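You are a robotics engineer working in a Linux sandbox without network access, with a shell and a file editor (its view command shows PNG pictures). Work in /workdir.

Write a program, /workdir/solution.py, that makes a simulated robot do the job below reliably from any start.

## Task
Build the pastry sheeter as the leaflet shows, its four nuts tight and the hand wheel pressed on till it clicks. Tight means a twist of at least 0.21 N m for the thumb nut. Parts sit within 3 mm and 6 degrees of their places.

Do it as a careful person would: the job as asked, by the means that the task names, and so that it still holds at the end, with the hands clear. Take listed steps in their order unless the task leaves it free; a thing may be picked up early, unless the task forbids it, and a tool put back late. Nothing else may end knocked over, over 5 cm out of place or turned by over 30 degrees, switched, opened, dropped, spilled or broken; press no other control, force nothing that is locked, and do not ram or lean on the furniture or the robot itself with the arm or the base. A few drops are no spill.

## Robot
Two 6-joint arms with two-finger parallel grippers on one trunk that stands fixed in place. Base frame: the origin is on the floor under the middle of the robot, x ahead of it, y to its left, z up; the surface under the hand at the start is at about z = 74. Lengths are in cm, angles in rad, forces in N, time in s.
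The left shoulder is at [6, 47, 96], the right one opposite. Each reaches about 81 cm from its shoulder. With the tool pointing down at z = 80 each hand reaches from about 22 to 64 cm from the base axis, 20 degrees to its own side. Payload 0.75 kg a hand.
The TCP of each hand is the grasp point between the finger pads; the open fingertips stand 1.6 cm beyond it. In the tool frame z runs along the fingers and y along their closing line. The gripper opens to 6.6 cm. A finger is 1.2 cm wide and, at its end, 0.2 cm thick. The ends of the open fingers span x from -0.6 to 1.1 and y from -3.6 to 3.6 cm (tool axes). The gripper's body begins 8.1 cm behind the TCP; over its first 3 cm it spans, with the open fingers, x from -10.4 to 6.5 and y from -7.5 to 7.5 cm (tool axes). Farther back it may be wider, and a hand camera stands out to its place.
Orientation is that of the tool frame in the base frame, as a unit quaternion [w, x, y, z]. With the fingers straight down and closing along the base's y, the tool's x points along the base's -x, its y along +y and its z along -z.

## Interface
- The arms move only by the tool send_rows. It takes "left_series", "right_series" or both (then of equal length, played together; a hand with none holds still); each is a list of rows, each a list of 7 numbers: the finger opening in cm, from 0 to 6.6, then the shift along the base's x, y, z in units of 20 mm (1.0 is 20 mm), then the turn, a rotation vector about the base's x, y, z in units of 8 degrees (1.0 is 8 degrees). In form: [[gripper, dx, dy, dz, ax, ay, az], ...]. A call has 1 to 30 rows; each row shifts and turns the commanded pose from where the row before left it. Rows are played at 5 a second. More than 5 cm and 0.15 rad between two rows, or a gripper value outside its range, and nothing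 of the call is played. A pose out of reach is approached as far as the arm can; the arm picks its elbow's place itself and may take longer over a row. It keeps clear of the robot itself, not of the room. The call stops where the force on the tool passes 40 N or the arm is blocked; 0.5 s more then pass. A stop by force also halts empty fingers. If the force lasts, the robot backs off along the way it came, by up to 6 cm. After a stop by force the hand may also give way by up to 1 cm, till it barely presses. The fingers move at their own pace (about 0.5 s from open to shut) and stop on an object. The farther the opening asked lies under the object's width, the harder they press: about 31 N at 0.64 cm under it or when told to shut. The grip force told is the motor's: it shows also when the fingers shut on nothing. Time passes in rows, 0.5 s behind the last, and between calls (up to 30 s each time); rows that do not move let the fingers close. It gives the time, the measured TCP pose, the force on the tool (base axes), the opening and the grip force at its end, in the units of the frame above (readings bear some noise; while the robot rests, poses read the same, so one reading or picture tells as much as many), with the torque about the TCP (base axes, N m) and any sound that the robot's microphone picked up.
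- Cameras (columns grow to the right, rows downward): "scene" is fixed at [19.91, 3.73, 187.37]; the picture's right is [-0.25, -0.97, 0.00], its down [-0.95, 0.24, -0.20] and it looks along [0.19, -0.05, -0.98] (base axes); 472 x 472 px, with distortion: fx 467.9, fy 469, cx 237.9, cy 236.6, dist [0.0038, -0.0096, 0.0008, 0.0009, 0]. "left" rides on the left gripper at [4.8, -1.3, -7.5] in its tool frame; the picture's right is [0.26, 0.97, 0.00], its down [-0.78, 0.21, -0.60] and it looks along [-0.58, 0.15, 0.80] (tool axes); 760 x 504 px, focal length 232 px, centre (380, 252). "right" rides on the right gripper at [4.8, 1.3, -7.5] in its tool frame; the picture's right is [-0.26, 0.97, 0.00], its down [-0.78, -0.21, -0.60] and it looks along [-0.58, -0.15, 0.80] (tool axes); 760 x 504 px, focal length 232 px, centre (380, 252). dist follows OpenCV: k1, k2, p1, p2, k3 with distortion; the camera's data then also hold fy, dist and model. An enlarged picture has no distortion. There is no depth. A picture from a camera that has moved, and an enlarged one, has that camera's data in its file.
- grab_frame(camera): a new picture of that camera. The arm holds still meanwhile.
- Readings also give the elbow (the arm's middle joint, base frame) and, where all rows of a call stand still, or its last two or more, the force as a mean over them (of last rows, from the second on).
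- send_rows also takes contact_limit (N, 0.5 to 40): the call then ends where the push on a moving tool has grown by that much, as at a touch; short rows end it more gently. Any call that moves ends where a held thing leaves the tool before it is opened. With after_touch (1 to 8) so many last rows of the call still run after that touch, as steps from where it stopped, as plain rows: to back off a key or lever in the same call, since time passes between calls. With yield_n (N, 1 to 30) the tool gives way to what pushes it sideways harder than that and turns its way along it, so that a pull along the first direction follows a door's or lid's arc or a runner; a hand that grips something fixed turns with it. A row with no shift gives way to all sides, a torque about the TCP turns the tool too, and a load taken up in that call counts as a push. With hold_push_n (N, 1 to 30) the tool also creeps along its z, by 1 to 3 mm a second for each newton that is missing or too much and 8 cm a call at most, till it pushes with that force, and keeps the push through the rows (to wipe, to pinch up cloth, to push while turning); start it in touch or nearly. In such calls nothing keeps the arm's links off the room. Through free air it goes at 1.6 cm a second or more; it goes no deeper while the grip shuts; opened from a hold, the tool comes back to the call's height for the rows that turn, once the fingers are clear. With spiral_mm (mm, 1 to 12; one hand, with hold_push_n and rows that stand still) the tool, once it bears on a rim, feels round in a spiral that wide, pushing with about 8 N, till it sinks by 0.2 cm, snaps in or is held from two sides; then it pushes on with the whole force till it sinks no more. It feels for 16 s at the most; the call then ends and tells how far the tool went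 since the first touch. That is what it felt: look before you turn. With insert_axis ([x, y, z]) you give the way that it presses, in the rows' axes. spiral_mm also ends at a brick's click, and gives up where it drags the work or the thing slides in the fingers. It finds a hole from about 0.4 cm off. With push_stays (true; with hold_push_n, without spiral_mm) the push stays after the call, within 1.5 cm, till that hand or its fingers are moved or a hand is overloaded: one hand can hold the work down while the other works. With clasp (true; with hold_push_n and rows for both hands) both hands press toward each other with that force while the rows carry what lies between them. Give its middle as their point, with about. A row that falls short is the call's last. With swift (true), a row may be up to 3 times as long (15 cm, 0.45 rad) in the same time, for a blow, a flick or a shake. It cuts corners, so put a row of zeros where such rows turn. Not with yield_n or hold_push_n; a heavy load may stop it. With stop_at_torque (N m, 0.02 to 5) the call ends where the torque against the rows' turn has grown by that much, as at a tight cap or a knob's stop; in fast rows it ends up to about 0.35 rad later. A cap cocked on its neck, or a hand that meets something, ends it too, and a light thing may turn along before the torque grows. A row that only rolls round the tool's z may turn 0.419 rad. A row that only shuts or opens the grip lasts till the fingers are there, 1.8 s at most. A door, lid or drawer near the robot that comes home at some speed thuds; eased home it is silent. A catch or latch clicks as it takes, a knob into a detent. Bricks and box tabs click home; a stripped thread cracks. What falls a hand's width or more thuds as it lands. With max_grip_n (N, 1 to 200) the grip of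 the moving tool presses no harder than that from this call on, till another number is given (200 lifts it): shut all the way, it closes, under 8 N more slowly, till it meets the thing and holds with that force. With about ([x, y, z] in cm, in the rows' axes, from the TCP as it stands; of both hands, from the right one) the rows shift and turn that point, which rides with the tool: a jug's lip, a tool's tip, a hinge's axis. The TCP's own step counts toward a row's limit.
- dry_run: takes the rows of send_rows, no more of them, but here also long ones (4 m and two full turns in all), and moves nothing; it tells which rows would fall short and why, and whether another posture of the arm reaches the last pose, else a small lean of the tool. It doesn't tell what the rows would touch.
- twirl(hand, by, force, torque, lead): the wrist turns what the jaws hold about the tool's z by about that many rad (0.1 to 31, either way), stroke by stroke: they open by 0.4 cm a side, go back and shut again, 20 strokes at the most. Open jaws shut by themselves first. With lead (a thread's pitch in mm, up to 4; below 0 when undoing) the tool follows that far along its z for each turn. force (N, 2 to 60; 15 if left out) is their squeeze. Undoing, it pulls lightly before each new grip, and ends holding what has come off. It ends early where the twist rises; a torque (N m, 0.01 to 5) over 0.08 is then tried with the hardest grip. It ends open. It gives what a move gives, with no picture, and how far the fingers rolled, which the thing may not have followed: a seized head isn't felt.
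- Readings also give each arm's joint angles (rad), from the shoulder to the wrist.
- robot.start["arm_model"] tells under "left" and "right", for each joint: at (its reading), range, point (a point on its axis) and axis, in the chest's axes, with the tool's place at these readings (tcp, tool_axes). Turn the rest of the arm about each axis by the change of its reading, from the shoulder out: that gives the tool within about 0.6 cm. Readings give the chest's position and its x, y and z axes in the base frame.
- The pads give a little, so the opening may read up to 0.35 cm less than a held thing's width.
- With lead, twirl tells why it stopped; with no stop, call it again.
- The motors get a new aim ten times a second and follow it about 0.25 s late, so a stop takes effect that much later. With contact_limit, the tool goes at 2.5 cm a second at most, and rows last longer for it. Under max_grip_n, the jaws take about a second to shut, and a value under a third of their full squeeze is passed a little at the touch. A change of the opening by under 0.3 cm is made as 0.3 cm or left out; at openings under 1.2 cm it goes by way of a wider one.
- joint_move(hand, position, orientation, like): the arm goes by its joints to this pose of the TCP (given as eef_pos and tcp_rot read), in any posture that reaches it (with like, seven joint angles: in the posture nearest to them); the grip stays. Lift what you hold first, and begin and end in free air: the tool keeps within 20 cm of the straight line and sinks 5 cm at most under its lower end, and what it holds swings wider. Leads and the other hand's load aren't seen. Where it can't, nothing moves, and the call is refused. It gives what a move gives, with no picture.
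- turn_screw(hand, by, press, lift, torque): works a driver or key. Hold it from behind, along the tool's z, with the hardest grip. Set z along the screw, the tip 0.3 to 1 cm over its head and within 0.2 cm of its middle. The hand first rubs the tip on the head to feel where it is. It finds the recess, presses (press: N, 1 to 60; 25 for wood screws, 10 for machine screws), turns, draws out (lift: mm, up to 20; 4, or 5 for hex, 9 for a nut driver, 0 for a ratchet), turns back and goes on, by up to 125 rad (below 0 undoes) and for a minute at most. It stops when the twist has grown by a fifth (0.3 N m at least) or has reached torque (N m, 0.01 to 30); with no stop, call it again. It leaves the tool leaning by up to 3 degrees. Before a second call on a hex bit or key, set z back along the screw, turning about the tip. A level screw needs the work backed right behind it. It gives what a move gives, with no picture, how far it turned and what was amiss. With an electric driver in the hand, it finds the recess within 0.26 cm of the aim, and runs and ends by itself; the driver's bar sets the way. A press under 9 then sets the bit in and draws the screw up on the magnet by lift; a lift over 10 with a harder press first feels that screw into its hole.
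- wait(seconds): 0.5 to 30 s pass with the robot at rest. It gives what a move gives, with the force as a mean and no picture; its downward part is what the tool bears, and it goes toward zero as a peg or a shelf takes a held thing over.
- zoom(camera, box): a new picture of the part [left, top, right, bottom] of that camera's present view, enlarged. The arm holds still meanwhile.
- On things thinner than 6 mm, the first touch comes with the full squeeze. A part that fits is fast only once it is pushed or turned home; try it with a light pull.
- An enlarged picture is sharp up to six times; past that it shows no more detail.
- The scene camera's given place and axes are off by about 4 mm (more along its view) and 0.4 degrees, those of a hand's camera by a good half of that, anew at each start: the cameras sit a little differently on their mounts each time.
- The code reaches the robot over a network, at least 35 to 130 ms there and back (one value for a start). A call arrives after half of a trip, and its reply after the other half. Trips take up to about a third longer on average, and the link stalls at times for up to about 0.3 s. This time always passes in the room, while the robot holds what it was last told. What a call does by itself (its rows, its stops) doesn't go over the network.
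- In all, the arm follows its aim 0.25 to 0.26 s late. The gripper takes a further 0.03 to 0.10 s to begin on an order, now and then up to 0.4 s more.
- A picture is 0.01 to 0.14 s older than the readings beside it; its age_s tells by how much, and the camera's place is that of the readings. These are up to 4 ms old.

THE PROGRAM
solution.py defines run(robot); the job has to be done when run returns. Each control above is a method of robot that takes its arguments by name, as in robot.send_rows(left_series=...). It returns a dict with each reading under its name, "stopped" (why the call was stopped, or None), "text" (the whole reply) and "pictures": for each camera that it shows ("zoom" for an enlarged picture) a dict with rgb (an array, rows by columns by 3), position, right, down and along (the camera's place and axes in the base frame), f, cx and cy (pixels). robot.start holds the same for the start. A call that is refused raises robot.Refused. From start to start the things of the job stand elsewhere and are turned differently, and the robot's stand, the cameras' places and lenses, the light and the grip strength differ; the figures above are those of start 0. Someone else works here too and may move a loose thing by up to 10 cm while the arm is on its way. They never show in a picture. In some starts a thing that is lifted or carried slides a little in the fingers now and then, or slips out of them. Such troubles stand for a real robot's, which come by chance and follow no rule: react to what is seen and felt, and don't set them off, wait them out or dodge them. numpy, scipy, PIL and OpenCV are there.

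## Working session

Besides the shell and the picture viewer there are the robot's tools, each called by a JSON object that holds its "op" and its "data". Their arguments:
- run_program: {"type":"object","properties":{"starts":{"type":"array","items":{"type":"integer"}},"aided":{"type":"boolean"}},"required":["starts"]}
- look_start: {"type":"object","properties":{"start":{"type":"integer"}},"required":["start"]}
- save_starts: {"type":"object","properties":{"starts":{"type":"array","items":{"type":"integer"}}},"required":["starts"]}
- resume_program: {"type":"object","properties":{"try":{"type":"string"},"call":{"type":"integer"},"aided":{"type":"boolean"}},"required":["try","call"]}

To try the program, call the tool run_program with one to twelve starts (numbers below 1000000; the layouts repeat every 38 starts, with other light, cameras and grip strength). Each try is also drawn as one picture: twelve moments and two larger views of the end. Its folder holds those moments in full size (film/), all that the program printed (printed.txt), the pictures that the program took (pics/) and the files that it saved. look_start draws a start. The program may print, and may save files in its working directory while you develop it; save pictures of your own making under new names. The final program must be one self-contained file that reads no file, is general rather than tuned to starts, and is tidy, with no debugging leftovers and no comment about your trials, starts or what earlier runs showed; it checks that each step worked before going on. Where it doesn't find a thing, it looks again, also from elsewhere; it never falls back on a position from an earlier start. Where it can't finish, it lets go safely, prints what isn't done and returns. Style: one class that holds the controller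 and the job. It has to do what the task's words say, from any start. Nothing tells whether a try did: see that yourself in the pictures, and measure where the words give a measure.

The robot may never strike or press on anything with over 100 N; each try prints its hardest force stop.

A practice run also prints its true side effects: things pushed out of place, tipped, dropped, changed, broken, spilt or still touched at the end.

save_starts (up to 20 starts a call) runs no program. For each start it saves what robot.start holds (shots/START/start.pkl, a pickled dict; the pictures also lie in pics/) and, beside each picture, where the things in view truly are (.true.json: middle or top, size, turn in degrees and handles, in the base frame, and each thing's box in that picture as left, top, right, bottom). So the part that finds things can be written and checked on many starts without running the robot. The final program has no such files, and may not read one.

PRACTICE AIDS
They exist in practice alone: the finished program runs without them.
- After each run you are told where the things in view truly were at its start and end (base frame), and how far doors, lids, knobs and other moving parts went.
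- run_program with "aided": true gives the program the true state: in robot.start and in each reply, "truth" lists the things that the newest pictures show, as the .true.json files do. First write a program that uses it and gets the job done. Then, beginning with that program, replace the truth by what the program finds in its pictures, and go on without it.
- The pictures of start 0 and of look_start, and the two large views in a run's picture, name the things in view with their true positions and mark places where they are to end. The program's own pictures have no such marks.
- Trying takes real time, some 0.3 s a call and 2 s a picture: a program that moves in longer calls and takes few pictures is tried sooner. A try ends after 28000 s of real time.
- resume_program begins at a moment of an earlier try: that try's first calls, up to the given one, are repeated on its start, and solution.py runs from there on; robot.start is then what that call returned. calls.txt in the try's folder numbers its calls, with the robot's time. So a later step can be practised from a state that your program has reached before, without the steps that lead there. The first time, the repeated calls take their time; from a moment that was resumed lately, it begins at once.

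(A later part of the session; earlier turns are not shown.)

```bash
cd /workdir && cat src/h_job.py
```

```text
    # ------------------------------------------------------------ handling a part

    def make_room(self, hand):
        """Park the other hand, and this one too if its commanded pose is no longer known."""
        for other in self.hands:
            if (other is not hand or hand.adrift) and not other.part:
                self.park(other)

    def lose(self, part, why):
        """Forget a part that is not where it should be."""
        self.misses.append((part.kind.name, part.pose[:2, 3]))
        if part.relays or not part.unsure:
            self.lost[part.kind.name] = part.pose[:2, 3]
        self.forget(part)
        raise RuntimeError(f"the {part.kind.name} {why}")

    def sight(self, hand, part, span):
        """Measure a part that rests, or that the other hand holds, from close by."""
        view, shape = self.close_view(hand, part, span + 0.7), part.kind.shape
        if self.holder(part):
            found = locate(view, shape, part.pose[None], span, doubt(2, 0.4))
            if found.score < part.kind.sure - 0.08:
                raise RuntimeError(f"the {part.kind.name} is not to be seen in the other hand")
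        else:
            headings = (0,) if span < 2 or part.kind is NUT and abs(part.pose[2, 2]) > 0.9 else part.kind.headings
            found = locate(view, shape, poses_round(part.pose, headings), span, ANYHOW if part.stray else LEVEL)
            if span > 2 and (part.unsure or part.stray and found.score < part.kind.sure + 0.05):
                middle, found.score = carry(part.pose, shape.bounds[:1, :3])[0], found.score + 0.04
                other = self.make_out(view, part.kind, middle, 3.0, [part], [found] * part.unsure)
                if other.score > max(found.score, part.kind.sure + 0.05):
                    found, part.stray = other, True
            if found.score < part.kind.sure - (0 if span > 2 else 0.06):
                self.lose(part, "is not where it was")
        if span >= 1 and part.stray:
            found.pose = tell_apart(view, part.kind, found)
        part.pose = min(found.pose @ part.kind.alike, key=lambda pose: apart(pose, part.pose)[1])
        part.unsure, part.doubt = False, 0.0

    def grips(self, hand, grasp):
        return max(grasp.width - 0.6 if grasp.square is None else 0, 0.5) < self.width(hand) < grasp.width + 0.6

    def feel(self, hand):
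        """Measure how the part lies in the fingers, unless they hide it."""
        part, grasp = hand.part, hand.grasp
        if not self.grips(hand, grasp):
            raise RuntimeError(f"the {part.kind.name} is not in the fingers")
        part.pose = self.held_pose(hand)
        holds = inverse(np.array([grasp.pose] + [grasp.square] * (grasp.square is not None)))
        for span, tilt, margin in ((0.9, 7, 0.04), (2.5, 35, 0), (2.5, 98, -0.06)):
            tilts = turn(1, sorted(range(-tilt, tilt + 1, 7), key=abs))
            poses = self.tool(hand) @ shift(*PAD) @ tilts[:, None] @ shift(*-PAD) @ holds
            corners = carry(poses, part.kind.shape.corners).reshape(-1, 3)
            view = self.aimed_at(self.hand_view(hand, corners, span + 0.3), part)
            prior = doubt((0.8, 6, 0.8), (0.6, 0.1, 0.6), view.tool) if grasp.square is None else doubt(10, 0.6)
            found = locate(view, part.kind.shape, poses.reshape(-1, 4, 4), span, prior, view.tool[:3, ::2].T)
            if span < 1 and len(visible_edges(view, part.kind.shape, part.pose).points) < 30:
                return
            if found.score > part.kind.sure + margin and found.seen > 25:
                hand.grasp = changed(grasp, pose=inverse(found.pose) @ view.tool, cost=0.0)
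                part.pose = found.pose
                return
        raise RuntimeError(f"the {part.kind.name} lies oddly in the fingers")

    def grasp_cost(self, hand, part, grasp):
        return approach(hand, grasp, site(part.kind, surfaced(part)[None], self.world(), TAKING)).cost

    def pick(self, hand, part, pose, grasp):
        """Take a part from where it rests, or from the other hand; pose is the one that the grasp refers to.

        If the part lies otherwise than was thought, it is left for a new choice of grasp.
        """
        part.pose, giver = pose, self.holder(part)
        way = -(pose @ grasp.pose)[:3, 2] if giver else UP
        self.make_room(hand)
        self.set_jaws(hand, spread_for(grasp, 1.2))
        self.travel(hand, lifted(pose @ grasp.pose, 5.0, way))
        hand.way_out, cost = way, self.grasp_cost(hand, part, grasp)
        self.sight(hand, part, 1.0 if giver else 3.0)
        changes = np.r_[apart(pose, part.pose), self.grasp_cost(hand, part, grasp) - cost]
        if not giver and (self.claim_seat(part) or (changes > (1.5, 8, 20)).any()):
            return
        if apart(pose, part.pose)[1] > 90:
            giver.grasp.pose, giver.grasp.final = inverse(part.pose) @ self.tool(giver), False
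            raise RuntimeError(f"the {part.kind.name} is the other way round")
        self.slide(hand, lifted(part.pose @ grasp.pose, 2.6, way), learn=True)
        self.sight(hand, part, 0.6)
        tool = part.pose @ grasp.pose
        self.settle(hand, lifted(tool, 2.0, way), 0.12, way)
        self.slide(hand, lifted(tool, 0.5, way))
        if apart(self.tool(hand), tool)[0] > 1.1:
            raise RuntimeError(f"the fingers do not get round the {part.kind.name}")
        self.settle(hand, tool, 0.1, way)
        if grasp.sink:
            self.slide(hand, lifted(tool, -grasp.sink))
        self.set_jaws(hand, 0.0)
        if not self.grips(hand, grasp):
            self.set_jaws(hand, spread_for(grasp, 1.2))
            if not giver:
                self.lose(part, "was not between the fingers")
            raise RuntimeError(f"the fingers missed the {part.kind.name}")
        hand.part, hand.grasp = part, changed(grasp, pose=inverse(part.pose) @ self.tool(hand))
        hand.way_out = UP
        if giver:
            self.let_go(giver, -self.tool(giver)[:3, 2], 5.0, 1.2)
        else:
            self.lift(hand)
        self.feel(hand)

    def lift(self, hand):
        """Raise the part that has just been gripped.  What the arm cannot raise from there is left lying."""
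        start, moment = self.tool(hand), self.burden(hand)
        self.slide(hand, lifted(start, 3.0), 1.5)
        if self.height_over(hand, start) < 1.0 and moment > SAFE_MOMENT - 1:
            hand.strength = moment - 1
            self.slide(hand, start)
            self.let_go(hand, UP, 4.0, 1.2)
            raise RuntimeError(f"the {hand.side} arm is too weak at this reach")

    def let_go(self, hand, way, rise, slack):
        tool, grasp = self.tool(hand), hand.grasp
        hand.part = hand.grasp = None
        self.set_jaws(hand, spread_for(grasp, slack))
        self.slide(hand, lifted(tool, rise, way), 1.5)

    def set_down(self, hand, spot, measure=True):
        """Put the held part on the table."""
        self.make_room(hand)
        part, pose = hand.part, spot.pose
        self.travel(hand, lifted(pose @ hand.grasp.pose, 3.0))
        if measure:
            self.feel(hand)
        tool = lifted(pose @ hand.grasp.pose, max(spot.fall - 0.3, 0))
        self.slide(hand, lifted(tool, 0.6), learn=measure)
        self.slide(hand, lifted(tool, 0.05))
        part.pose, part.unsure = pose, not (measure and hand.grasp.final)
        part.stray = part.unsure or pose[2, 2] < 0.9
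        part.relays += 1
        self.let_go(hand, UP, max(4.0, carry(pose, part.kind.shape.corners)[:, 2].max() + 3 - tool[2, 3]), 0.6)

    def put_away(self, hand, measure=True):
        """Put the held part on the table, as upright as its grasp allows, or else just as it hangs."""
        way = approach(hand, hand.grasp, self.resting_site(hand.part))
        if way.pose is None:
            tools = turn(1, (-50, 0, 50) if hand.part.kind is WHEEL else (0,)) @ FINGERS_DOWN
            tools[:, 2, 3] = 0.2 - carry(tools, self.hand_shape(hand).corners)[..., 2].min(1)
            stances = list(tools @ inverse(hand.grasp.pose))
            way, measure = approach(hand, hand.grasp, self.resting_site(hand.part, stances)), False
        if way.pose is None:
            raise RuntimeError(f"the {hand.part.kind.name} cannot be put down")
        self.set_down(hand, way, measure)

    def nudge(self, part):
        """Push a part that cannot be gripped where it lies with the fingertips."""
        push = self.plan_nudge(part)
        if push is None:
            self.lose(part, "is out of reach")
        hand = push.hand
        self.make_room(hand)
        self.set_jaws(hand, 0.0)
        self.travel(hand, lifted(push.tool, 3.0))
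        self.settle(hand, lifted(push.tool, 2.0), 0.2)
        self.slide(hand, lifted(push.tool, 0.5))
        self.settle(hand, push.tool, 0.1)
        self.slide(hand, lifted(push.tool, push.touch + push.distance, push.way), 0.5)
        part.pose, part.relays = lifted(part.pose, push.distance, push.way), part.relays + 1
        part.stray, part.unsure, part.doubt = True, True, 3.0
        self.slide(hand, lifted(self.tool(hand), 4.0, UP - 0.15 * push.way))

    def hand_over(self, hand, meeting):
        self.make_room(hand)
        self.travel(hand, meeting.pose @ hand.grasp.pose)
        self.feel(hand)
        hand.part.relays += 1
        self.pick(meeting.taker, hand.part, hand.part.pose @ meeting.turn, meeting.take)

    # ------------------------------------------------------------ mounting a part

    def line_up(self, hand, seat, base_hidden=False):
        """Bring the held part to just before its seat; returns the tool's pose for the part seated, and the fall."""
        self.make_room(hand)
        place = seat_site(seat, self.base, self.world())
        way = approach(hand, hand.grasp, place)
        if way.pose is None:
            raise RuntimeError(f"the {seat.kind.name} cannot be brought to its seat")
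        local = inverse(self.base) @ way.pose
        before = lifted(way.pose @ hand.grasp.pose @ shift(0, way.aside, 0), seat.entry + 1.5, place.way)
        if self.burden(hand) < LAST_MOMENT or length((self.held_pose(hand) - way.pose)[:2, 3]) > 1.5:
            self.travel(hand, before)
        hand.way_out = place.way
        for _ in range(3):
            base = self.sight_base(hand, 0.3, doubt((0.05, 0.05, 0.06), 0.25 if base_hidden else 0.025), base_hidden)
            if base.score < 0.2 and base.seen > 100:
                self.knocked = True
                raise RuntimeError("the base is not where it was")
            self.feel(hand)
            tool = (base.pose if base.seen > 50 else self.base) @ local @ hand.grasp.pose
            error = step_between(self.tool(hand), tool)
            self.slide(hand, lifted(tool, seat.entry + 0.8, place.way), learn=True)
            if length(np.cross(error[3:], place.way)) < 0.4 and length(error[:3]) < 0.04:
                break
        self.settle(hand, lifted(tool, seat.entry + 0.25, place.way), way=place.way)
        return tool, way.fall

    def height_over(self, hand, tool):
        return (self.tool(hand) - tool)[:3, 3] @ hand.way_out

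    def lower(self, hand, tool, seat, end):
        """Move the held part along its pins to a height over its seat, feeling for the holes where it bears.

        A part that had to be felt in, or that is small enough to give way in the fingers, is then looked at.
        """
        part, seated, searches = hand.part, tool @ inverse(hand.grasp.pose), 0
        while self.height_over(hand, tool) > end + 0.2:
            height = self.height_over(hand, tool)
            goal = max(height - (0.9 if height > seat.entry - 2 else 2.5), end - 0.1)
            self.slide(hand, lifted(tool, goal), 0.6)
            if self.height_over(hand, tool) > goal + 0.3:
                if self.height_over(hand, tool) < min(end + 0.8, seat.fall + 0.3):
                    break
                if searches == 3:
                    raise RuntimeError(f"the {part.kind.name} does not go on")
                self.seek(hand, UP)
                searches += 1
        if searches or part.kind is NUT:
            self.feel(hand)
            miss = step_between(seated, part.pose)
            if length(miss[3:5]) > (0.25 if part.kind is NUT else 0.45) or miss[5] > max(seat.entry - 0.25, 0.35):
                raise RuntimeError(f"the {part.kind.name} has missed its pins")
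            if part.kind is NUT and part.pose[2, 2] < np.cos(np.radians(18)):
                raise RuntimeError("the thumb nut has tipped on its post")

    def insert(self, hand, seat):
        """Lower the held part over its pins, and let go.  If it slips out just there, it may still be seated."""
        part, pose = hand.part, self.base @ seat.pose
        try:
            tool, fall = self.line_up(hand, seat)
            self.lower(hand, tool, seat, fall)
            if seat.kind is LONG_ROLLER:
                self.settle(hand, lifted(tool, fall))
        except RuntimeError:
            if self.width(hand) > 0.5 or length((self.held_pose(hand) - pose)[:2, 3]) > 0.7:
                raise
        rise = max(4.0, seat.entry + 1 + (pose - self.held_pose(hand))[2, 3])
        part.pose, part.seat = pose, seat
        self.let_go(hand, UP, rise, 0.6)
        self.check_seated(hand, part)

    def clicked(self):
        return re.search(r"heard:.*(snap|click)", self.reading["text"])

    def ease_on(self, hand, seated, seat):
        """Slide the wheel onto the axle without force, circling where it bears; returns the tool's pose when on."""
        way, spokes = hand.way_out, (seated @ turn(2, np.arange(-180, 180, 30)))[:, :3, 0]

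        def height():
            return (self.held_pose(hand) - seated)[:3, 3] @ way

        for aside in (np.zeros(3), *0.22 * spokes[[0, 2, -2, 4, -4, 6]], *0.38 * spokes[1::2]):
            tool, before = shift(*aside) @ seated @ hand.grasp.pose, np.inf
            self.settle(hand, lifted(tool, seat.entry, way), 0.06, way)
            while 0.1 < height() < before - 0.12:
                before, goal = height(), lifted(tool, self.height_over(hand, tool) - 0.3, way)
                self.slide(hand, goal, 0.6)
                if height() > before - 0.12:
                    circle = np.array([lifted(goal, 0.13, spoke) for spoke in spokes] + [goal])
                    self.follow(hand, self.posture(hand, circle))
                    self.feel(hand)
            if height() < seat.entry / 2:
                return tool
        raise RuntimeError("the hand wheel has missed the axle")

    def press_on(self, hand, seat):
        """Push the held wheel onto the axle until it clicks, and try it with a light pull.

        A wheel that is held by its crank would tip in the fingers if it were pressed on the axle's end.
        """
        by_crank = hand.grasp.width < 2
        tool, _ = self.line_up(hand, seat, by_crank)
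        wheel, way = hand.part, hand.way_out
        if by_crank:
            tool = self.ease_on(hand, tool @ inverse(hand.grasp.pose), seat)
        else:
            self.slide(hand, lifted(tool, seat.entry - 0.3, way), 0.6)
        for force in (10, 20, 26, 30, 30):
            if by_crank:
                self.slide(hand, lifted(tool, min(self.height_over(hand, tool), -0.3), way), 0.6)
            else:
                self.seek(hand, way, force if self.height_over(hand, tool) < seat.entry - 0.6 else 10)
            if not self.clicked() and self.height_over(hand, tool) < 0.7:
                self.thrust(hand, -min(force + 10, 35) * way)
            if self.clicked():
                break
            if length(np.cross(step_between(tool, self.tool(hand))[3:], way)) > 0.8:
                raise RuntimeError("the hand wheel has missed the axle")
        else:
            raise RuntimeError("the hand wheel does not click")
        self.slide(hand, lifted(self.tool(hand), np.clip(-self.height_over(hand, tool), 0.1, 0.3), way))
        if self.height_over(hand, tool) > 1.2 and self.grips(hand, hand.grasp):
            raise RuntimeError("the hand wheel has come off again")
        wheel.pose, wheel.seat = self.held_pose(hand), seat
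        back = -self.tool(hand)[:3, 2]
        self.let_go(hand, back + max(0.3 - back @ way, 0) * way, 4.0, 0.6)

    def claim_seat(self, part):
        """Count a loose part as mounted if it lies on a seat."""
        for seat in self.open_seats(part.kind):
            if self.is_on(seat, part.pose):
                part.pose, part.seat = self.base @ seat.pose, seat
        return part.seat

    def check_seated(self, hand, part):
        """A part that is not seen to lie on its seat counts as loose again.  Black shows but faintly on the base."""
        seat, shape = part.seat, part.kind.shape
        poses = lifted(part.pose, np.arange(0, seat.entry + 0.5, 0.5))
        found = Record(score=-1.0)
        for afar in (False, True):
            if afar:
                self.look_from_above(hand, part.pose[:3, 3], 3 * shape.bounds[0, 3] + 8)
            view = self.aimed_at(self.hand_view(hand, carry(poses[[0, -1]], shape.corners).reshape(-1, 3)), part)
            found = best_fit([found, self.fit_on(view, seat), locate(view, shape, poses, 0.3, doubt(3, 0.4))])
            if found.score >= part.kind.sure:
                break
        if found.score < part.kind.sure - 0.18 * (part.kind is BLACK and self.is_on(seat, found.pose)):
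            self.lose(part, "is not to be seen on its seat")
        if not self.is_on(seat, found.pose, 0.4):
            part.pose, part.seat, part.stray, part.doubt = found.pose, None, True, 3.0 * (found.score < 0.65)

    def coax(self, part, seat):
        """Set the fingertips on a part that has caught just over its seat, and draw it towards its lower end."""
        rest, top = self.base @ seat.pose, part.kind.shape.corners[:16, 2].max()
        spot = frame(rest[:3, :3], part.pose[:3, 3] + top * UP)
        place = site(NUT, spot[None], self.world(without=[part]), (0.0,))
        touches = grasps([(x, 0, 0.7) for x in (-1.6, 1.6)], 1.4, leans=range(-30, 31, 10))
        way = least(next(ways(hand, touches, [place]), None) for hand in self.hands)
        if way is None:
            self.lose(part, "is out of reach")
        hand, tool = way.hand, spot @ way.grasp.pose
        self.make_room(hand)
        self.set_jaws(hand, way.grasp.width)
        self.travel(hand, lifted(tool, 2.0))
        self.settle(hand, lifted(tool, 1.0), 0.15)
        self.slide(hand, lifted(tool, -0.7), 0.6)
        self.slide(hand, lifted(lifted(tool, -0.7), -1.8 * np.sign(part.pose[2, 0]), part.pose[:3, 0]), 0.4)
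        self.slide(hand, lifted(tool, seat.entry + 1), 1.5)
        part.pose, part.seat = rest, seat
        self.check_seated(hand, part)

    def mount(self, seat):
        """Bring a part to its seat, by way of another grasp if need be."""
        for _ in range(14):
            held = [hand.part for hand in self.hands if hand.part]
            if not (held or self.part_on(seat)):
                self.search(seat.kind)
            if self.part_on(seat):
                return
            if not held and self.time_spent() > self.deadline:
                break
            parts = [part for part in self.loose() if part.kind is seat.kind]
            parts = held or [part for part in parts if part.stray] or parts
            plan = self.plan(parts, seat) if parts[0].kind is seat.kind else None
            if plan is None and not held and parts[0].relays < 5:
                plan = least(self.picks(parts[0], self.world(), 1, self.resting_site(parts[0])))
            if plan is None and held:
                self.put_away(self.holder(held[0]))
            elif plan is None and length((parts[0].pose - self.base @ seat.pose)[:2, 3]) < 1.5:
                self.coax(parts[0], seat)
            elif plan is None:
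                self.nudge(parts[0])
            elif not held:
                self.pick(plan.hand, plan.part, plan.pose, plan.grasp)
            elif plan.meeting and plan.meeting.taker:
                self.hand_over(plan.hand, plan.meeting)
            elif plan.meeting:
                self.set_down(plan.hand, plan.meeting)
            elif seat.kind is WHEEL:
                self.press_on(plan.hand, seat)
            else:
                self.insert(plan.hand, seat)
        raise RuntimeError(f"the {seat.kind.name} does not get to its place")

    def fetch_ahead(self):
        """Bring nearer the parts that the growing machine would put out of reach."""
        for part in self.loose():
            seat = [seat for seat in SEATS if seat.kind is part.kind][-1]
            now, later = (self.pick_cost(part, world) for world in (self.world(), machine_before(seat, self.base)))
            if part.kind.stand or part.doubt > 2 or later <= min(now + 4, 10):
                continue
            for _ in range(4):
                plan = self.plan([part], seat, ahead=True)
                if plan and self.holder(part):
                    self.set_down(plan.hand, plan.meeting)
                    break
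                if plan:
                    self.pick(plan.hand, part, plan.pose, plan.grasp)
                elif self.pick_cost(part, self.world()) >= HOPELESS and self.plan_nudge(part):
                    self.nudge(part)
            if self.holder(part):
                self.put_away(self.holder(part))

    # ------------------------------------------------------------ tightening a nut

    def thread_left(self, hand, nut):
        """Measure a nut on its post; returns how far it has still to go."""
        foot = self.base @ lifted(nut.seat.pose, -THREAD_LENGTH)
        found = locate(self.close_view(hand, nut), NUT.shape, lifted(foot, np.arange(0, 1.5, 0.3)), 0.3,
                       doubt((3, 3, 20), (0.1, 0.1, 1)))
        if found.score < 0.3:
            self.lose(nut, "is not on its post")
        nut.pose = shift(*found.pose[:2, 3], max(found.pose[2, 3], foot[2, 3]))
        return nut.pose[2, 3] - foot[2, 3]

    def swing(self, stroke, nut, start, end):
        """Move the hand about the nut's axis between two angles of a stroke, following the thread."""
        angles = np.linspace(start, end, int(abs(end - start) / 0.28) + 2)[1:]
        tools = nut.pose @ spin(2, -angles) @ stroke.grasp
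        tools[:, 2, 3] -= PITCH * angles / (2 * np.pi)
        self.follow(stroke.hand, self.posture(stroke.hand, tools))

    def screw(self, stroke, nut, step):
        """Turn the gripped nut through a stroke, until it is tight or the fingers slip on it.

        Returns the angle, and how far the twists, over the wrist's own friction, go to prove that the nut is tight.
        """
        hand, twists, angle, proof = stroke.hand, nut.twists, 0.0, 0.0
        while angle < stroke.arc and proof < 1:
            idle = np.clip(np.median(twists[:20]), 0.02, 0.12)
            goal = min(angle + (0.1 if max(twists[-3:]) > idle + 0.12 else step), stroke.arc)
            self.swing(stroke, nut, angle, goal)
            angle, tool = goal, self.tool(hand)
            twists.append(tool[:3, 2] @ self.reading[hand.side + "_wrist_torque"] / tool[2, 2])
            steady = np.mean(twists[-stroke.samples:]) - idle
            proof = max(proof, 1.0 * (steady > TIGHT), 0.4 * (steady > LEAST_TIGHT), 0.2 * (twists[-1] - idle > TIGHT))
            if length((tool @ inverse(stroke.grasp) - nut.pose)[:2, 3]) > 0.4:
                break
        return angle, proof

    def tighten(self, nut):
        """Run a nut down its thread, stroke by stroke, until it is tight."""
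        foot = shift(*nut.pose[:2, 3], TABLE + THREAD_FOOT)
        nut.pose, world = lifted(foot, THREAD_LENGTH), self.world(without=[nut])
        stroke = max((best_stroke(hand, foot, world) for hand in self.hands), key=lambda stroke: stroke.worth)
        if not stroke.worth:
            raise RuntimeError("no hand can turn the nut")
        hand = stroke.hand
        self.make_room(hand)
        self.set_jaws(hand, NUT_OPENING)
        self.travel(hand, lifted(nut.pose @ stroke.grasp, 3.0))
        left = self.thread_left(hand, nut)
        self.settle(hand, lifted(nut.pose @ stroke.grasp, 1.8), 0.15)
        for _ in range(int(70 / stroke.arc)):
            self.settle(hand, nut.pose @ stroke.grasp, 0.12)
            self.set_jaws(hand, 0.0, 32)
            angle, proof = self.screw(stroke, nut, 1.1 if left > 0.36 else 0.4)
            self.set_jaws(hand, NUT_OPENING)
            left = self.thread_left(hand, nut)
            nut.proof += proof * (left < 0.28)
            if nut.proof > 0.9:
                nut.fast = True
                self.slide(hand, lifted(self.tool(hand), 4.0), 1.5)
                return
            self.swing(stroke, nut, angle, 0.0)
        raise RuntimeError("a thumb nut does not get tight")

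    # ------------------------------------------------------------ the job

    def recover(self):
        """Let go of what is stuck, draw the hands back, take stock of what they hold, and look at everything again."""
        for hand in self.hands:
            if hand.part and (self.width(hand) < 0.5 or hand.stops > 2):
                self.lost[hand.part.kind.name] = self.held_pose(hand)[:2, 3]
                self.forget(hand.part)
                hand.part = hand.grasp = None
            if not (hand.part or hand.opening):
                self.set_jaws(hand, self.width(hand) + 1.2)
        for hand in sorted(self.hands, key=lambda hand: bool(hand.part)):
            if self.tool(hand)[2, 3] < 98 and not (hand.stops and self.burden(hand) > LAST_MOMENT):
                self.slide(hand, lifted(self.tool(hand), 4.0, hand.way_out))
            hand.way_out = UP
        for hand in self.hands:
            try:
                if hand.part:
                    self.feel(hand)
            except RuntimeError:
                self.put_away(hand, measure=False)
        if self.parts and all(self.burden(hand) < SAFE_MOMENT for hand in self.hands):
            self.survey()

    def time_spent(self):
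        return self.reading["clock"] + time.process_time()

    def persist(self, step, *arguments):
        """Do a step, and try again after each trouble for as long as patience lasts."""
        self.deadline = self.time_spent() + PATIENCE
        for attempt in range(12):
            try:
                if attempt:
                    self.recover()
                return step(*arguments)
            except (RuntimeError, ValueError, IndexError, cv2.error, self.robot.Refused) as trouble:
                reason = trouble
                print("Trouble:", reason)
                if self.time_spent() > self.deadline:
                    break
        raise RuntimeError(reason)

    def part_on(self, seat):
        return next((part for part in self.parts if part.seat is seat), None)

    def done(self, seat):
        return self.part_on(seat) and (seat.kind is not NUT or self.part_on(seat).fast)

    def complete(self, seat):
        self.mount(seat)
        if not self.done(seat):
            self.tighten(self.part_on(seat))

    def get_ready(self):
        self.base, self.parts = None, []
        self.wake()
        self.find_base()
        self.calibrate()
        self.survey()
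        self.map_scenery()

    def empty_hands(self):
        for hand in self.hands:
            if hand.part:
                self.put_away(hand, measure=False)

    def stand_back(self):
        self.empty_hands()
        for hand in self.hands:
            self.park(hand)

    def build(self):
        try:
            self.persist(self.get_ready)
            self.persist(self.fetch_ahead)
            for seat in SEATS:
                self.persist(self.complete, seat)
            print("The sheeter is built.")
        except (RuntimeError, LookupError) as trouble:
            print(f"Giving up: {trouble}.  Not done:", ", ".join(s.kind.name for s in SEATS if not self.done(s)))
            with suppress(RuntimeError):
                self.recover()
        with suppress(RuntimeError):
            self.persist(self.stand_back)


def run(robot):
    Sheeter(robot).build()
```

```bash
cd /workdir && cat dev/replay.py; cat runs/062_start669094/printed.txt; sed -n 440,470p runs/062_start669094/calls.txt | cut -c1-150; ls runs/062_start669094/pics | tail -80 | tr '\n' ' '; cat src/b_sheeter.py | sed -n 1,187p
```

```text
"""Replays the first survey of a run from its saved pictures: python dev/replay.py RUN_startK ..."""
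import sys,json,glob,os,pickle; sys.path.insert(0,'/workdir/dev')
import job
from job import *
np.set_printoptions(precision=1,suppress=True,linewidth=200)
def pic(p):
    d=json.load(open(p[:-4]+'.json')); d['rgb']=cv2.imread(p)[:,:,::-1].copy(); return d
class Fake:
    def __init__(s,run):
        s.d='/workdir/runs/%s/pics/'%run; s.start=pickle.load(open('/workdir/shots/0/start.pkl','rb')); s.start['pictures']['scene']=pic(s.d+'000_scene.png')
        s.scenes=sorted(int(os.path.basename(f).split('_')[0]) for f in glob.glob(s.d+'*_scene.png'))[1:]
    def grab_frame(s,camera): s.k=s.scenes.pop(0); return {'pictures':{'scene':pic(s.d+'%03d_scene.png'%s.k)}}
    def zoom(s,camera,box): s.k+=1; return {'pictures':{'zoom':pic(s.d+'%03d_zoom.png'%s.k)}}
class Re(Sheeter):
    def joints(s,h): return h.aim.copy() if hasattr(h,'aim') else super().joints(h)
    def travel(s,h,goal,*a): h.aim=s.posture(h,goal)
    def take_command(s,*a): pass
    def overview(s): s.view=super().overview(); return s.view
    def note(s,part,pose,score,stray): super().note(part,pose,score,stray); s.parts[-1].score=score
    def calibrate(s):
        tr=s.truth[0]; base=shift(*tr['centre'][:2],74)@turn(2,tr['yaw'])
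        s.scene_error=shift(*(base-s.base)[:3,3]); s.base=base
        while s.robot.scenes[0]<s.robot.k+25: s.robot.scenes.pop(0)
def ready(run):
    S=Re(Fake(run)); n=int(run.split('start')[1])%38
    S.truth=json.load(open(f'/workdir/shots/{n}/pics/000_scene.true.json'))['things']; S.get_ready(); return S
def report(S,only=None):
    return ' '.join('%s(%.0f,%.0f)%.2f%s'%(p.kind.name[:2],*p.pose[:2,3],p.score,'?%.1f'%p.doubt if p.doubt else '') for p in S.parts if only is None or p.kind is only or p.doubt>2)
if __name__=='__main__':
    for run in sys.argv[1:]:
        S=ready(run); print(run,report(S))
        im=from_above(S.view,TABLE).clip(0,255).astype(np.uint8)[:,:,::-1].copy(); ov=im.copy(); ov[S.scenery]=ov[S.scenery]//2+np.uint8([0,0,110]); ov[S.bare]=ov[S.bare]//2+np.uint8([0,90,0])
        for p in S.parts: cv2.drawContours(im,cv2.findContours(footprint(p.kind.shape,p.pose).astype(np.uint8),0,1)[0],-1,(255,0,255),1)
        cv2.imwrite('/tmp/m.png',np.vstack([im[::-1,::-1],ov[::-1,::-1]]))
Trouble: the white block is not where it was
Trouble: the white block is not where it was
Trouble: the white block is not where it was
Trouble: the white block is not where it was
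Trouble: the white block is not where it was
Trouble: the white block was not between the fingers
Trouble: the white block was not between the fingers
Trouble: the white block was not between the fingers
Trouble: the white block was not between the fingers
Trouble: the white block does not get to its place
Giving up: the white block does not get to its place.  Not done: white block, white block, bridge plate, thumb nut, thumb nut, thumb nut, thumb nut, hand wheel
440 615.5 s zoom
441 615.6 s zoom
442 618.4 s send_rows
443 619.2 s joint_move
444 621.8 s send_rows
445 621.9 s grab_frame
446 622.0 s zoom
447 622.1 s zoom
448 622.2 s zoom
449 622.4 s zoom
450 622.5 s zoom
451 622.6 s zoom
452 622.7 s zoom
453 622.9 s zoom
454 625.6 s send_rows
455 626.4 s joint_move
456 634.6 s send_rows
457 634.6 s zoom
458 639.7 s send_rows
459 643.4 s send_rows
460 644.4 s send_rows
461 644.5 s zoom
462 648.6 s send_rows
463 650.4 s send_rows
464 655.5 s send_rows
465 656.7 s send_rows
466 657.5 s joint_move
467 657.6 s grab_frame
468 657.7 s zoom
469 657.8 s zoom
470 658.0 s zoom
941_zoom.json 941_zoom.png 945_scene.json 945_scene.png 946_zoom.json 946_zoom.png 947_zoom.json 947_zoom.png 948_zoom.json 948_zoom.png 949_zoom.json 949_zoom.png 950_zoom.json 950_zoom.png 951_zoom.json 951_zoom.png 952_zoom.json 952_zoom.png 953_zoom.json 953_zoom.png 959_zoom.json 959_zoom.png 963_zoom.json 963_zoom.png 965_zoom.json 965_zoom.png 969_scene.json 969_scene.png 970_zoom.json 970_zoom.png 971_zoom.json 971_zoom.png 972_zoom.json 972_zoom.png 973_zoom.json 973_zoom.png 974_zoom.json 974_zoom.png 975_zoom.json 975_zoom.png 976_zoom.json 976_zoom.png 977_zoom.json 977_zoom.png 979_scene.json 979_scene.png 980_zoom.json 980_zoom.png 981_zoom.json 981_zoom.png 982_zoom.json 982_zoom.png 983_zoom.json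 983_zoom.png 984_zoom.json 984_zoom.png 985_zoom.json 985_zoom.png 986_zoom.json 986_zoom.png 987_zoom.json 987_zoom.png 991_scene.json 991_scene.png 992_zoom.json 992_zoom.png 993_zoom.json 993_zoom.png 994_zoom.json 994_zoom.png 995_zoom.json 995_zoom.png 996_zoom.json 996_zoom.png 997_zoom.json 997_zoom.png 998_zoom.json 998_zoom.png 999_zoom.json 999_zoom.png 

# ---------------------------------------------------------------- the sheeter

PLATE, SUPPORT_TOP, THREAD_FOOT, POST_TOP = 1.3, 6.9, 12.9, 14.25
THREAD_LENGTH, PITCH = 0.75, 0.125
FINE_LEANS = range(-50, 51, 5)
POSTS = list(product((8.8, -8.8), (2.8, -2.8)))


def sheeter_base():
    """The base; its feed side, with the long pegs, is towards -y and its hand wheel towards +x."""
    pieces = [box((-10.95, 10.95), (-8.95, 8.95), (0, PLATE))]
    for x, y in POSTS:
        pieces += [rod((x, y, 0), 2, 0.395, (PLATE, POST_TOP - 0.1), (0, 0)), ring((x, y, POST_TOP), 2, 0.29)]
    for x, (y, top) in product((6.0, -6.0), ((-5.5, 8.7), (5.5, 7.3))):
        pieces.append(box((x - 0.67, x + 0.67), (y - 2.47, y + 2.47), (PLATE, SUPPORT_TOP - 0.03)))
        for peg in (y - 1.5, y + 1.5):
            pieces += [rod((x, peg, 0), 2, 0.29, (SUPPORT_TOP, top - 0.1), (0, 0), 2),
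                       ring((x, peg, top), 2, 0.22, weight=2)]
    return join(*pieces)


def hand_wheel():
    return join(rod((0, 0, 0), 2, 3.6, (0, 0.78)), ring((0, 0, 0), 2, 0.63),
                rod((0, 0, 0), 2, 1.2, (0.78, 2.8), (None, 0)), ring((0, 0, 3.0), 2, 1.0),
                rod((2.7, 0, 0), 2, 0.7, (0.78, 4.8), (None, 0), 2), ring((2.7, 0, 5.1), 2, 0.4))


def thumb_nut():
    return join(rod((0, 0, 0), 2, 1.385, (0.51, 1.5), (1.365, 1.353)), ring((0, 0, 1.5), 2, 0.48, weight=2),
                rod((0, 0, 0), 2, 0.78, (0, 0.51), (None, 0), 0.3), ring((0, 0, 0), 2, 0.46))


def grasps(points, width, yaws=(0, 180), leans=range(-50, 51, 10), heft=0.1):
    """Tool poses in a part's frame that put the pads on the points, leaning about the closing line."""
    return [Record(pose=shift(*point) @ turn(2, yaw) @ turn(1, lean) @ FINGERS_DOWN @ shift(*-PAD), width=width,
                   cost=heft * point[0] ** 2, square=None, final=True, sink=0.0)
            for point, yaw, lean in product(points, yaws, leans)]


def fingertip_level(tool, opening):
    return carry(tool, gripper(opening).corners[-64:])[:, 2].min()


def askew(holds, tilts=range(-24, 25, 8), yaws=range(-42, 43, 14)):
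    """Grasps that meet a part at an angle.  They reach farther, but only serve to bring it nearer."""
    turned = []
    for grasp, tilt, yaw in product(holds, tilts, yaws):
        pad, angle = carry(grasp.pose, PAD[None])[0], np.radians(np.hypot(tilt, yaw))
        slant = to_pose(np.r_[np.radians(tilt) * np.cross(grasp.pose[:3, 1], UP), pad])
        pose = slant @ turn(2, yaw) @ shift(*-pad) @ grasp.pose
        width = round(min(grasp.width / np.cos(angle) + 2 * np.tan(angle), WIDEST), 1)
        rise = min(fingertip_level(grasp.pose, width), 0.3) - fingertip_level(pose, min(width + 1.2, WIDEST))
        if angle and rise < 0.9:
            turned.append(Record(pose=lifted(pose, max(rise, 0)), width=width, square=grasp.pose, final=False,
                                 cost=grasp.cost + 2 + (tilt / 10) ** 2 + abs(yaw) / 12, sink=0.0))
    return turned


def lying(shape, roll, pitch=0):
    """The pose in which a shape rests with its middle over the origin, rolled about its length or stood on end."""
    turned = turn(1, pitch) @ turn(0, roll)
    corners = carry(turned, shape.corners)
    return shift(*-corners[:16, :2].mean(0), -corners[:, 2].min()) @ turned


def fallen(stance, holds):
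    """Grasps, given for a part as it lies in a stance, that only serve to set it down anew."""
    back = inverse(stance)
    return [changed(grasp, pose=back @ grasp.pose, square=None if grasp.square is None else back @ grasp.square,
                    final=False) for grasp in holds]


def kind(name, shape, colour, holds, count=2, alike=turn(2, [0, 180]), headings=(0, -5, 5), rests=((0,),), rescues=(),
         stand=None, mass=0.05, flip=None, sure=0.44):
    """A kind of part.

    alike are the turns that leave it the same; headings and flip leave only its outline the same.  Its first stance
    is the one in which it is laid out; rescues are further grasps for when it has fallen.  A close fit is trusted
    from the score sure on.
    """
    stances = [shift(0, 0, -stand.corners[:, 2].min())] if stand else []
    return Record(name=name, shape=shape, colour=colour, grasps=holds, count=count, alike=alike, headings=headings,
                  stances=stances + [lying(shape, *rest) for rest in rests], rescues=list(rescues), stand=stand,
                  mass=mass, flip=flip, sure=sure)


def block_kind(colour, height, grooves):
    shape = bearing_block(height, grooves)
    points = [(x, 0, height - 1.0) for x in (-3.2, -1.6, 0, 1.6, 3.2)]
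    holds = grasps(points, 2.0, leans=FINE_LEANS) + askew(grasps(points[1:4:2], 2.0))
    across = grasps([(x, 0, 1.3) for x in (-3, -1.6, 1.6, 3)], height)
    across += askew(grasps([(0, 0, 1.3)], height), (-14, 0, 14), (-14, 0, 14))
    rests = [(0,), (90,), (0, 90)] + [(-90,), (180,)] * (len(grooves) == 1)
    return kind(colour + " block", shape, colour, holds, rests=rests,
                flip=lying(shape, 180) if len(grooves) == 1 else None,
                rescues=fallen(lying(shape, 90), across) + fallen(lying(shape, 180), holds))


def roller_kind(name, stub):
    cradle = join(*(slab((x - 0.7, x + 0.7), (-3.8, 3.8), (-3.0, 0.8)) for x in (8.4, -8.4)))
    ends = (0,) if stub > 9.8 else (0, 180)
    alike = np.array([turn(2, end) @ turn(0, roll) for end in ends for roll in range(0, 360, 10)])
    holds = grasps([(x, 0, 0.25) for x in (-3, -1.5, 0, 1.5, 3)], 4.0, heft=0.4)
    return kind(name, roller(stub), "steel", holds, 1, alike, stand=cradle, mass=0.3,
                flip=turn(2, 180) if stub > 9.8 else None, sure=0.4)


def bed_kind():
    """A bed that lies flat on the table is pinched with the fingertips sunk down to the table."""
    holds = grasps([(x, 0, 0.35) for x in (-6, -5.25, -4.5, -3, -1.5, 0, 1.5, 3, 4.5, 5.25, 6)], 5.8, heft=0.25)
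    for grasp in grasps([(x, 0, 0) for x in (-1.5, 0, 1.5)], 5.8, heft=0.5):
        pose = lifted(grasp.pose, 0.4 - fingertip_level(grasp.pose, 5.8))
        holds.append(changed(grasp, pose=pose, sink=0.4, cost=grasp.cost + 3 + 20 * pose[0, 2] ** 2))
    rack = join(slab((-4.8, 4.8), (-4.5, 4.5), (-1.15, -0.7)),
                *(slab((x - 0.7, x + 0.7), (-4.5, 4.5), (-1.15, 0)) for x in (4, -4)))
    return kind("dough bed", drilled((14.8, 5.8, 0.5), list(product((6, -6), (1.5, -1.5))), 0.38), "steel", holds,
                stand=rack, mass=0.1, sure=0.52)


def guide_kind():
    shape = drilled((5.4, 1.4, 1.8), [(1.5, 0), (-1.5, 0)], 0.38)
    ends = grasps([(0, 0, 1.2)], 5.4, (90, 270), FINE_LEANS)
    holds = grasps([(x, 0, 1.2) for x in (-2, -1, 0, 1, 2)], 1.4, leans=FINE_LEANS) + ends
    holds += askew(grasps([(0, 0, 1.2)], 1.4, leans=FINE_LEANS), yaws=range(-56, 57, 14))
    across = grasps([(0, 0, 1.15)], 1.8)
    rescues = across + askew(across) + grasps([(0, -0.35, 1.15)], 5.4, (90, 270))
    return kind("dough guide", shape, "yellow", holds, rests=[(0,), (90,)], rescues=fallen(lying(shape, 90), rescues))


def wheel_kind():
    """A wheel is held by its hub; where the axle points away from the robot, by its crank from beyond the rim."""
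    rescues = [grasp for stance in turn(0, 90) @ turn(2, np.arange(-225, 46, 30))
               for grasp in fallen(stance, grasps([(0, -0.39, 2.8)], 0.78, leans=(-30, 0, 30)))]
    holds = grasps([(0, 0, 2.0)], 2.35, range(0, 360, 15))
    holds += askew(grasps([(0, 0, 2.1)], 2.35, range(0, 360, 30)), (-20, -10, 10, 20), (0,))
    holds += fallen(np.eye(4), grasps([(2.7, 0, 3.9)], 1.4, range(0, 360, 20), heft=0.8))
    for side in (1, -1):
        holds += grasps([(2.7, 0, 4.0)], 1.4, np.arange(60, 121, 15) - 90 * side, side * np.arange(102, 109, 3), 2.7)
    return kind("hand wheel", hand_wheel(), "black", holds, 1, turn(2, [0]), range(0, 360, 12), [(0,), (180,)], rescues,
                mass=0.1, sure=0.36)


def nut_kind():
    shape, holds = thumb_nut(), grasps([(0, 0, 1.15)], 2.75, (0,), FINE_LEANS)
    rescues = (fallen(lying(shape, 180), holds) + fallen(lying(shape, 0, 90), grasps([(0, 0, 1.4)], 2.75))
               + fallen(lying(shape, 90), grasps([(0, 0.25, 1.4)], 1.5)))
    return kind("thumb nut", shape, "yellow", holds, 4, turn(2, np.arange(0, 360, 15)), rests=[(0,), (90,), (180,)],
                rescues=rescues, mass=0.0, flip=shift(0, 0, 2.01) @ turn(0, 180))


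BASE = kind("base", sheeter_base(), "green", [], 1, turn(2, [0]), (0, 180))
BRIDGE = kind("bridge plate", join(drilled((20.0, 8.0, 0.6), POSTS, 0.48), box((-3.9, 3.9), (-0.75, 0.75), (0.6, 3.0))),
              "green", grasps([(x, 0, 1.8) for x in (-2.4, -1.2, 0, 1.2, 2.4)], 1.5, heft=0.4), 1, mass=0.2)
BED, GUIDE, WHEEL, NUT = bed_kind(), guide_kind(), wheel_kind(), nut_kind()
LONG_ROLLER, SHORT_ROLLER = roller_kind("long-axle roller", 12.8), roller_kind("short-axle roller", 9.8)
BLACK, RED, WHITE = block_kind("black", 4.2, [4.2]), block_kind("red", 4.4, [0, 4.4]), block_kind("white", 2.4, [0])
KINDS = (BASE, BRIDGE, BED, LONG_ROLLER, SHORT_ROLLER, WHEEL, RED, BLACK, WHITE, GUIDE, NUT)


def seat(part, pose, entry, fall=0.0, way=UP, free=None, tilts=(0,)):
    """A part's place on the base.

    It meets its pins entry before it and may be let go up to fall before it.  Where the arm does not reach otherwise,
    it may be set on the pins at one of the tilts, and then rights itself.
    """
    turns = part.alike if free is None else free
    slants = shift(0, 0, 0.15) @ turn(0, tilts) @ shift(0, 0, -0.15)
    return Record(kind=part, pose=pose, entry=entry, fall=fall, way=np.array(way, float),
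                  poses=(pose @ slants[:, None] @ turns).reshape(-1, 4, 4), tilts=np.repeat(np.abs(tilts), len(turns)))


def block_seats(part, level):
    return [seat(part, shift(x, 0, level) @ turn(2, 90), POST_TOP - level, min(4.0, THREAD_FOOT - level - 0.6))
            for x in (8.8, -8.8)]


SEATS = [seat(BED, shift(0, 5.5, SUPPORT_TOP), 0.4, tilts=(0, -5, 5)),
         seat(BED, shift(0, -5.5, SUPPORT_TOP), 1.8, 0.6, tilts=(0, -5, 5, -10, 10)),
         *(seat(GUIDE, shift(x, -5.5, 7.4) @ turn(2, 90), 1.3, 0.3, tilts=range(-16, 17, 4)) for x in (6, -6)),
         *block_seats(BLACK, PLATE), seat(LONG_ROLLER, shift(0, 0, PLATE + 4.2), 4.0, 3.0),
         *block_seats(RED, PLATE + 4.2), seat(SHORT_ROLLER, shift(0, 0, PLATE + 8.6), 2.0, 1.0),
         *block_seats(WHITE, PLATE + 8.6), seat(BRIDGE, shift(0, 0, PLATE + 11.0), POST_TOP - PLATE - 11.0),
         *(seat(NUT, shift(x, y, THREAD_FOOT + THREAD_LENGTH), 0.6) for x, y in POSTS),
         seat(WHEEL, shift(10.8, 0, PLATE + 4.2) @ turn(1, 90), 2.0, way=(1, 0, 0),
              free=turn(2, np.arange(0, 360, 5)))]
```

```bash
cd /workdir && python - <<'E'
import cv2,numpy as np
ims=[]
for k in (452,454,456,458,460,498,502,543,547,585):
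    im=cv2.imread(f'runs/062_start669094/pics/{k}_zoom.png')
    if im is None: print('no',k);continue
    print(k,im.shape,(im.min(2)>=250).mean())
    im=cv2.resize(im,(480,318)); cv2.putText(im,str(k),(5,20),0,0.7,(0,0,255),2); ims.append(im)
while len(ims)%3: ims.append(np.zeros_like(ims[0]))
cv2.imwrite('/tmp/m.png',np.vstack([np.hstack(ims[i:i+3]) for i in range(0,len(ims),3)]))
E
```

```text
452 (504, 760, 3) 0.5833307226399331
454 (504, 760, 3) 0.6107743316624895
456 (504, 760, 3) 0.5249269005847953
458 (504, 760, 3) 0.5957210735171261
460 (504, 760, 3) 0.5437839390142022
498 (504, 760, 3) 0.5448491019214703
502 (504, 760, 3) 0.3743864870509607
543 (504, 760, 3) 0.5721856725146199
547 (504, 760, 3) 0.3750078320802005
585 (504, 760, 3) 0.663484231411863
```

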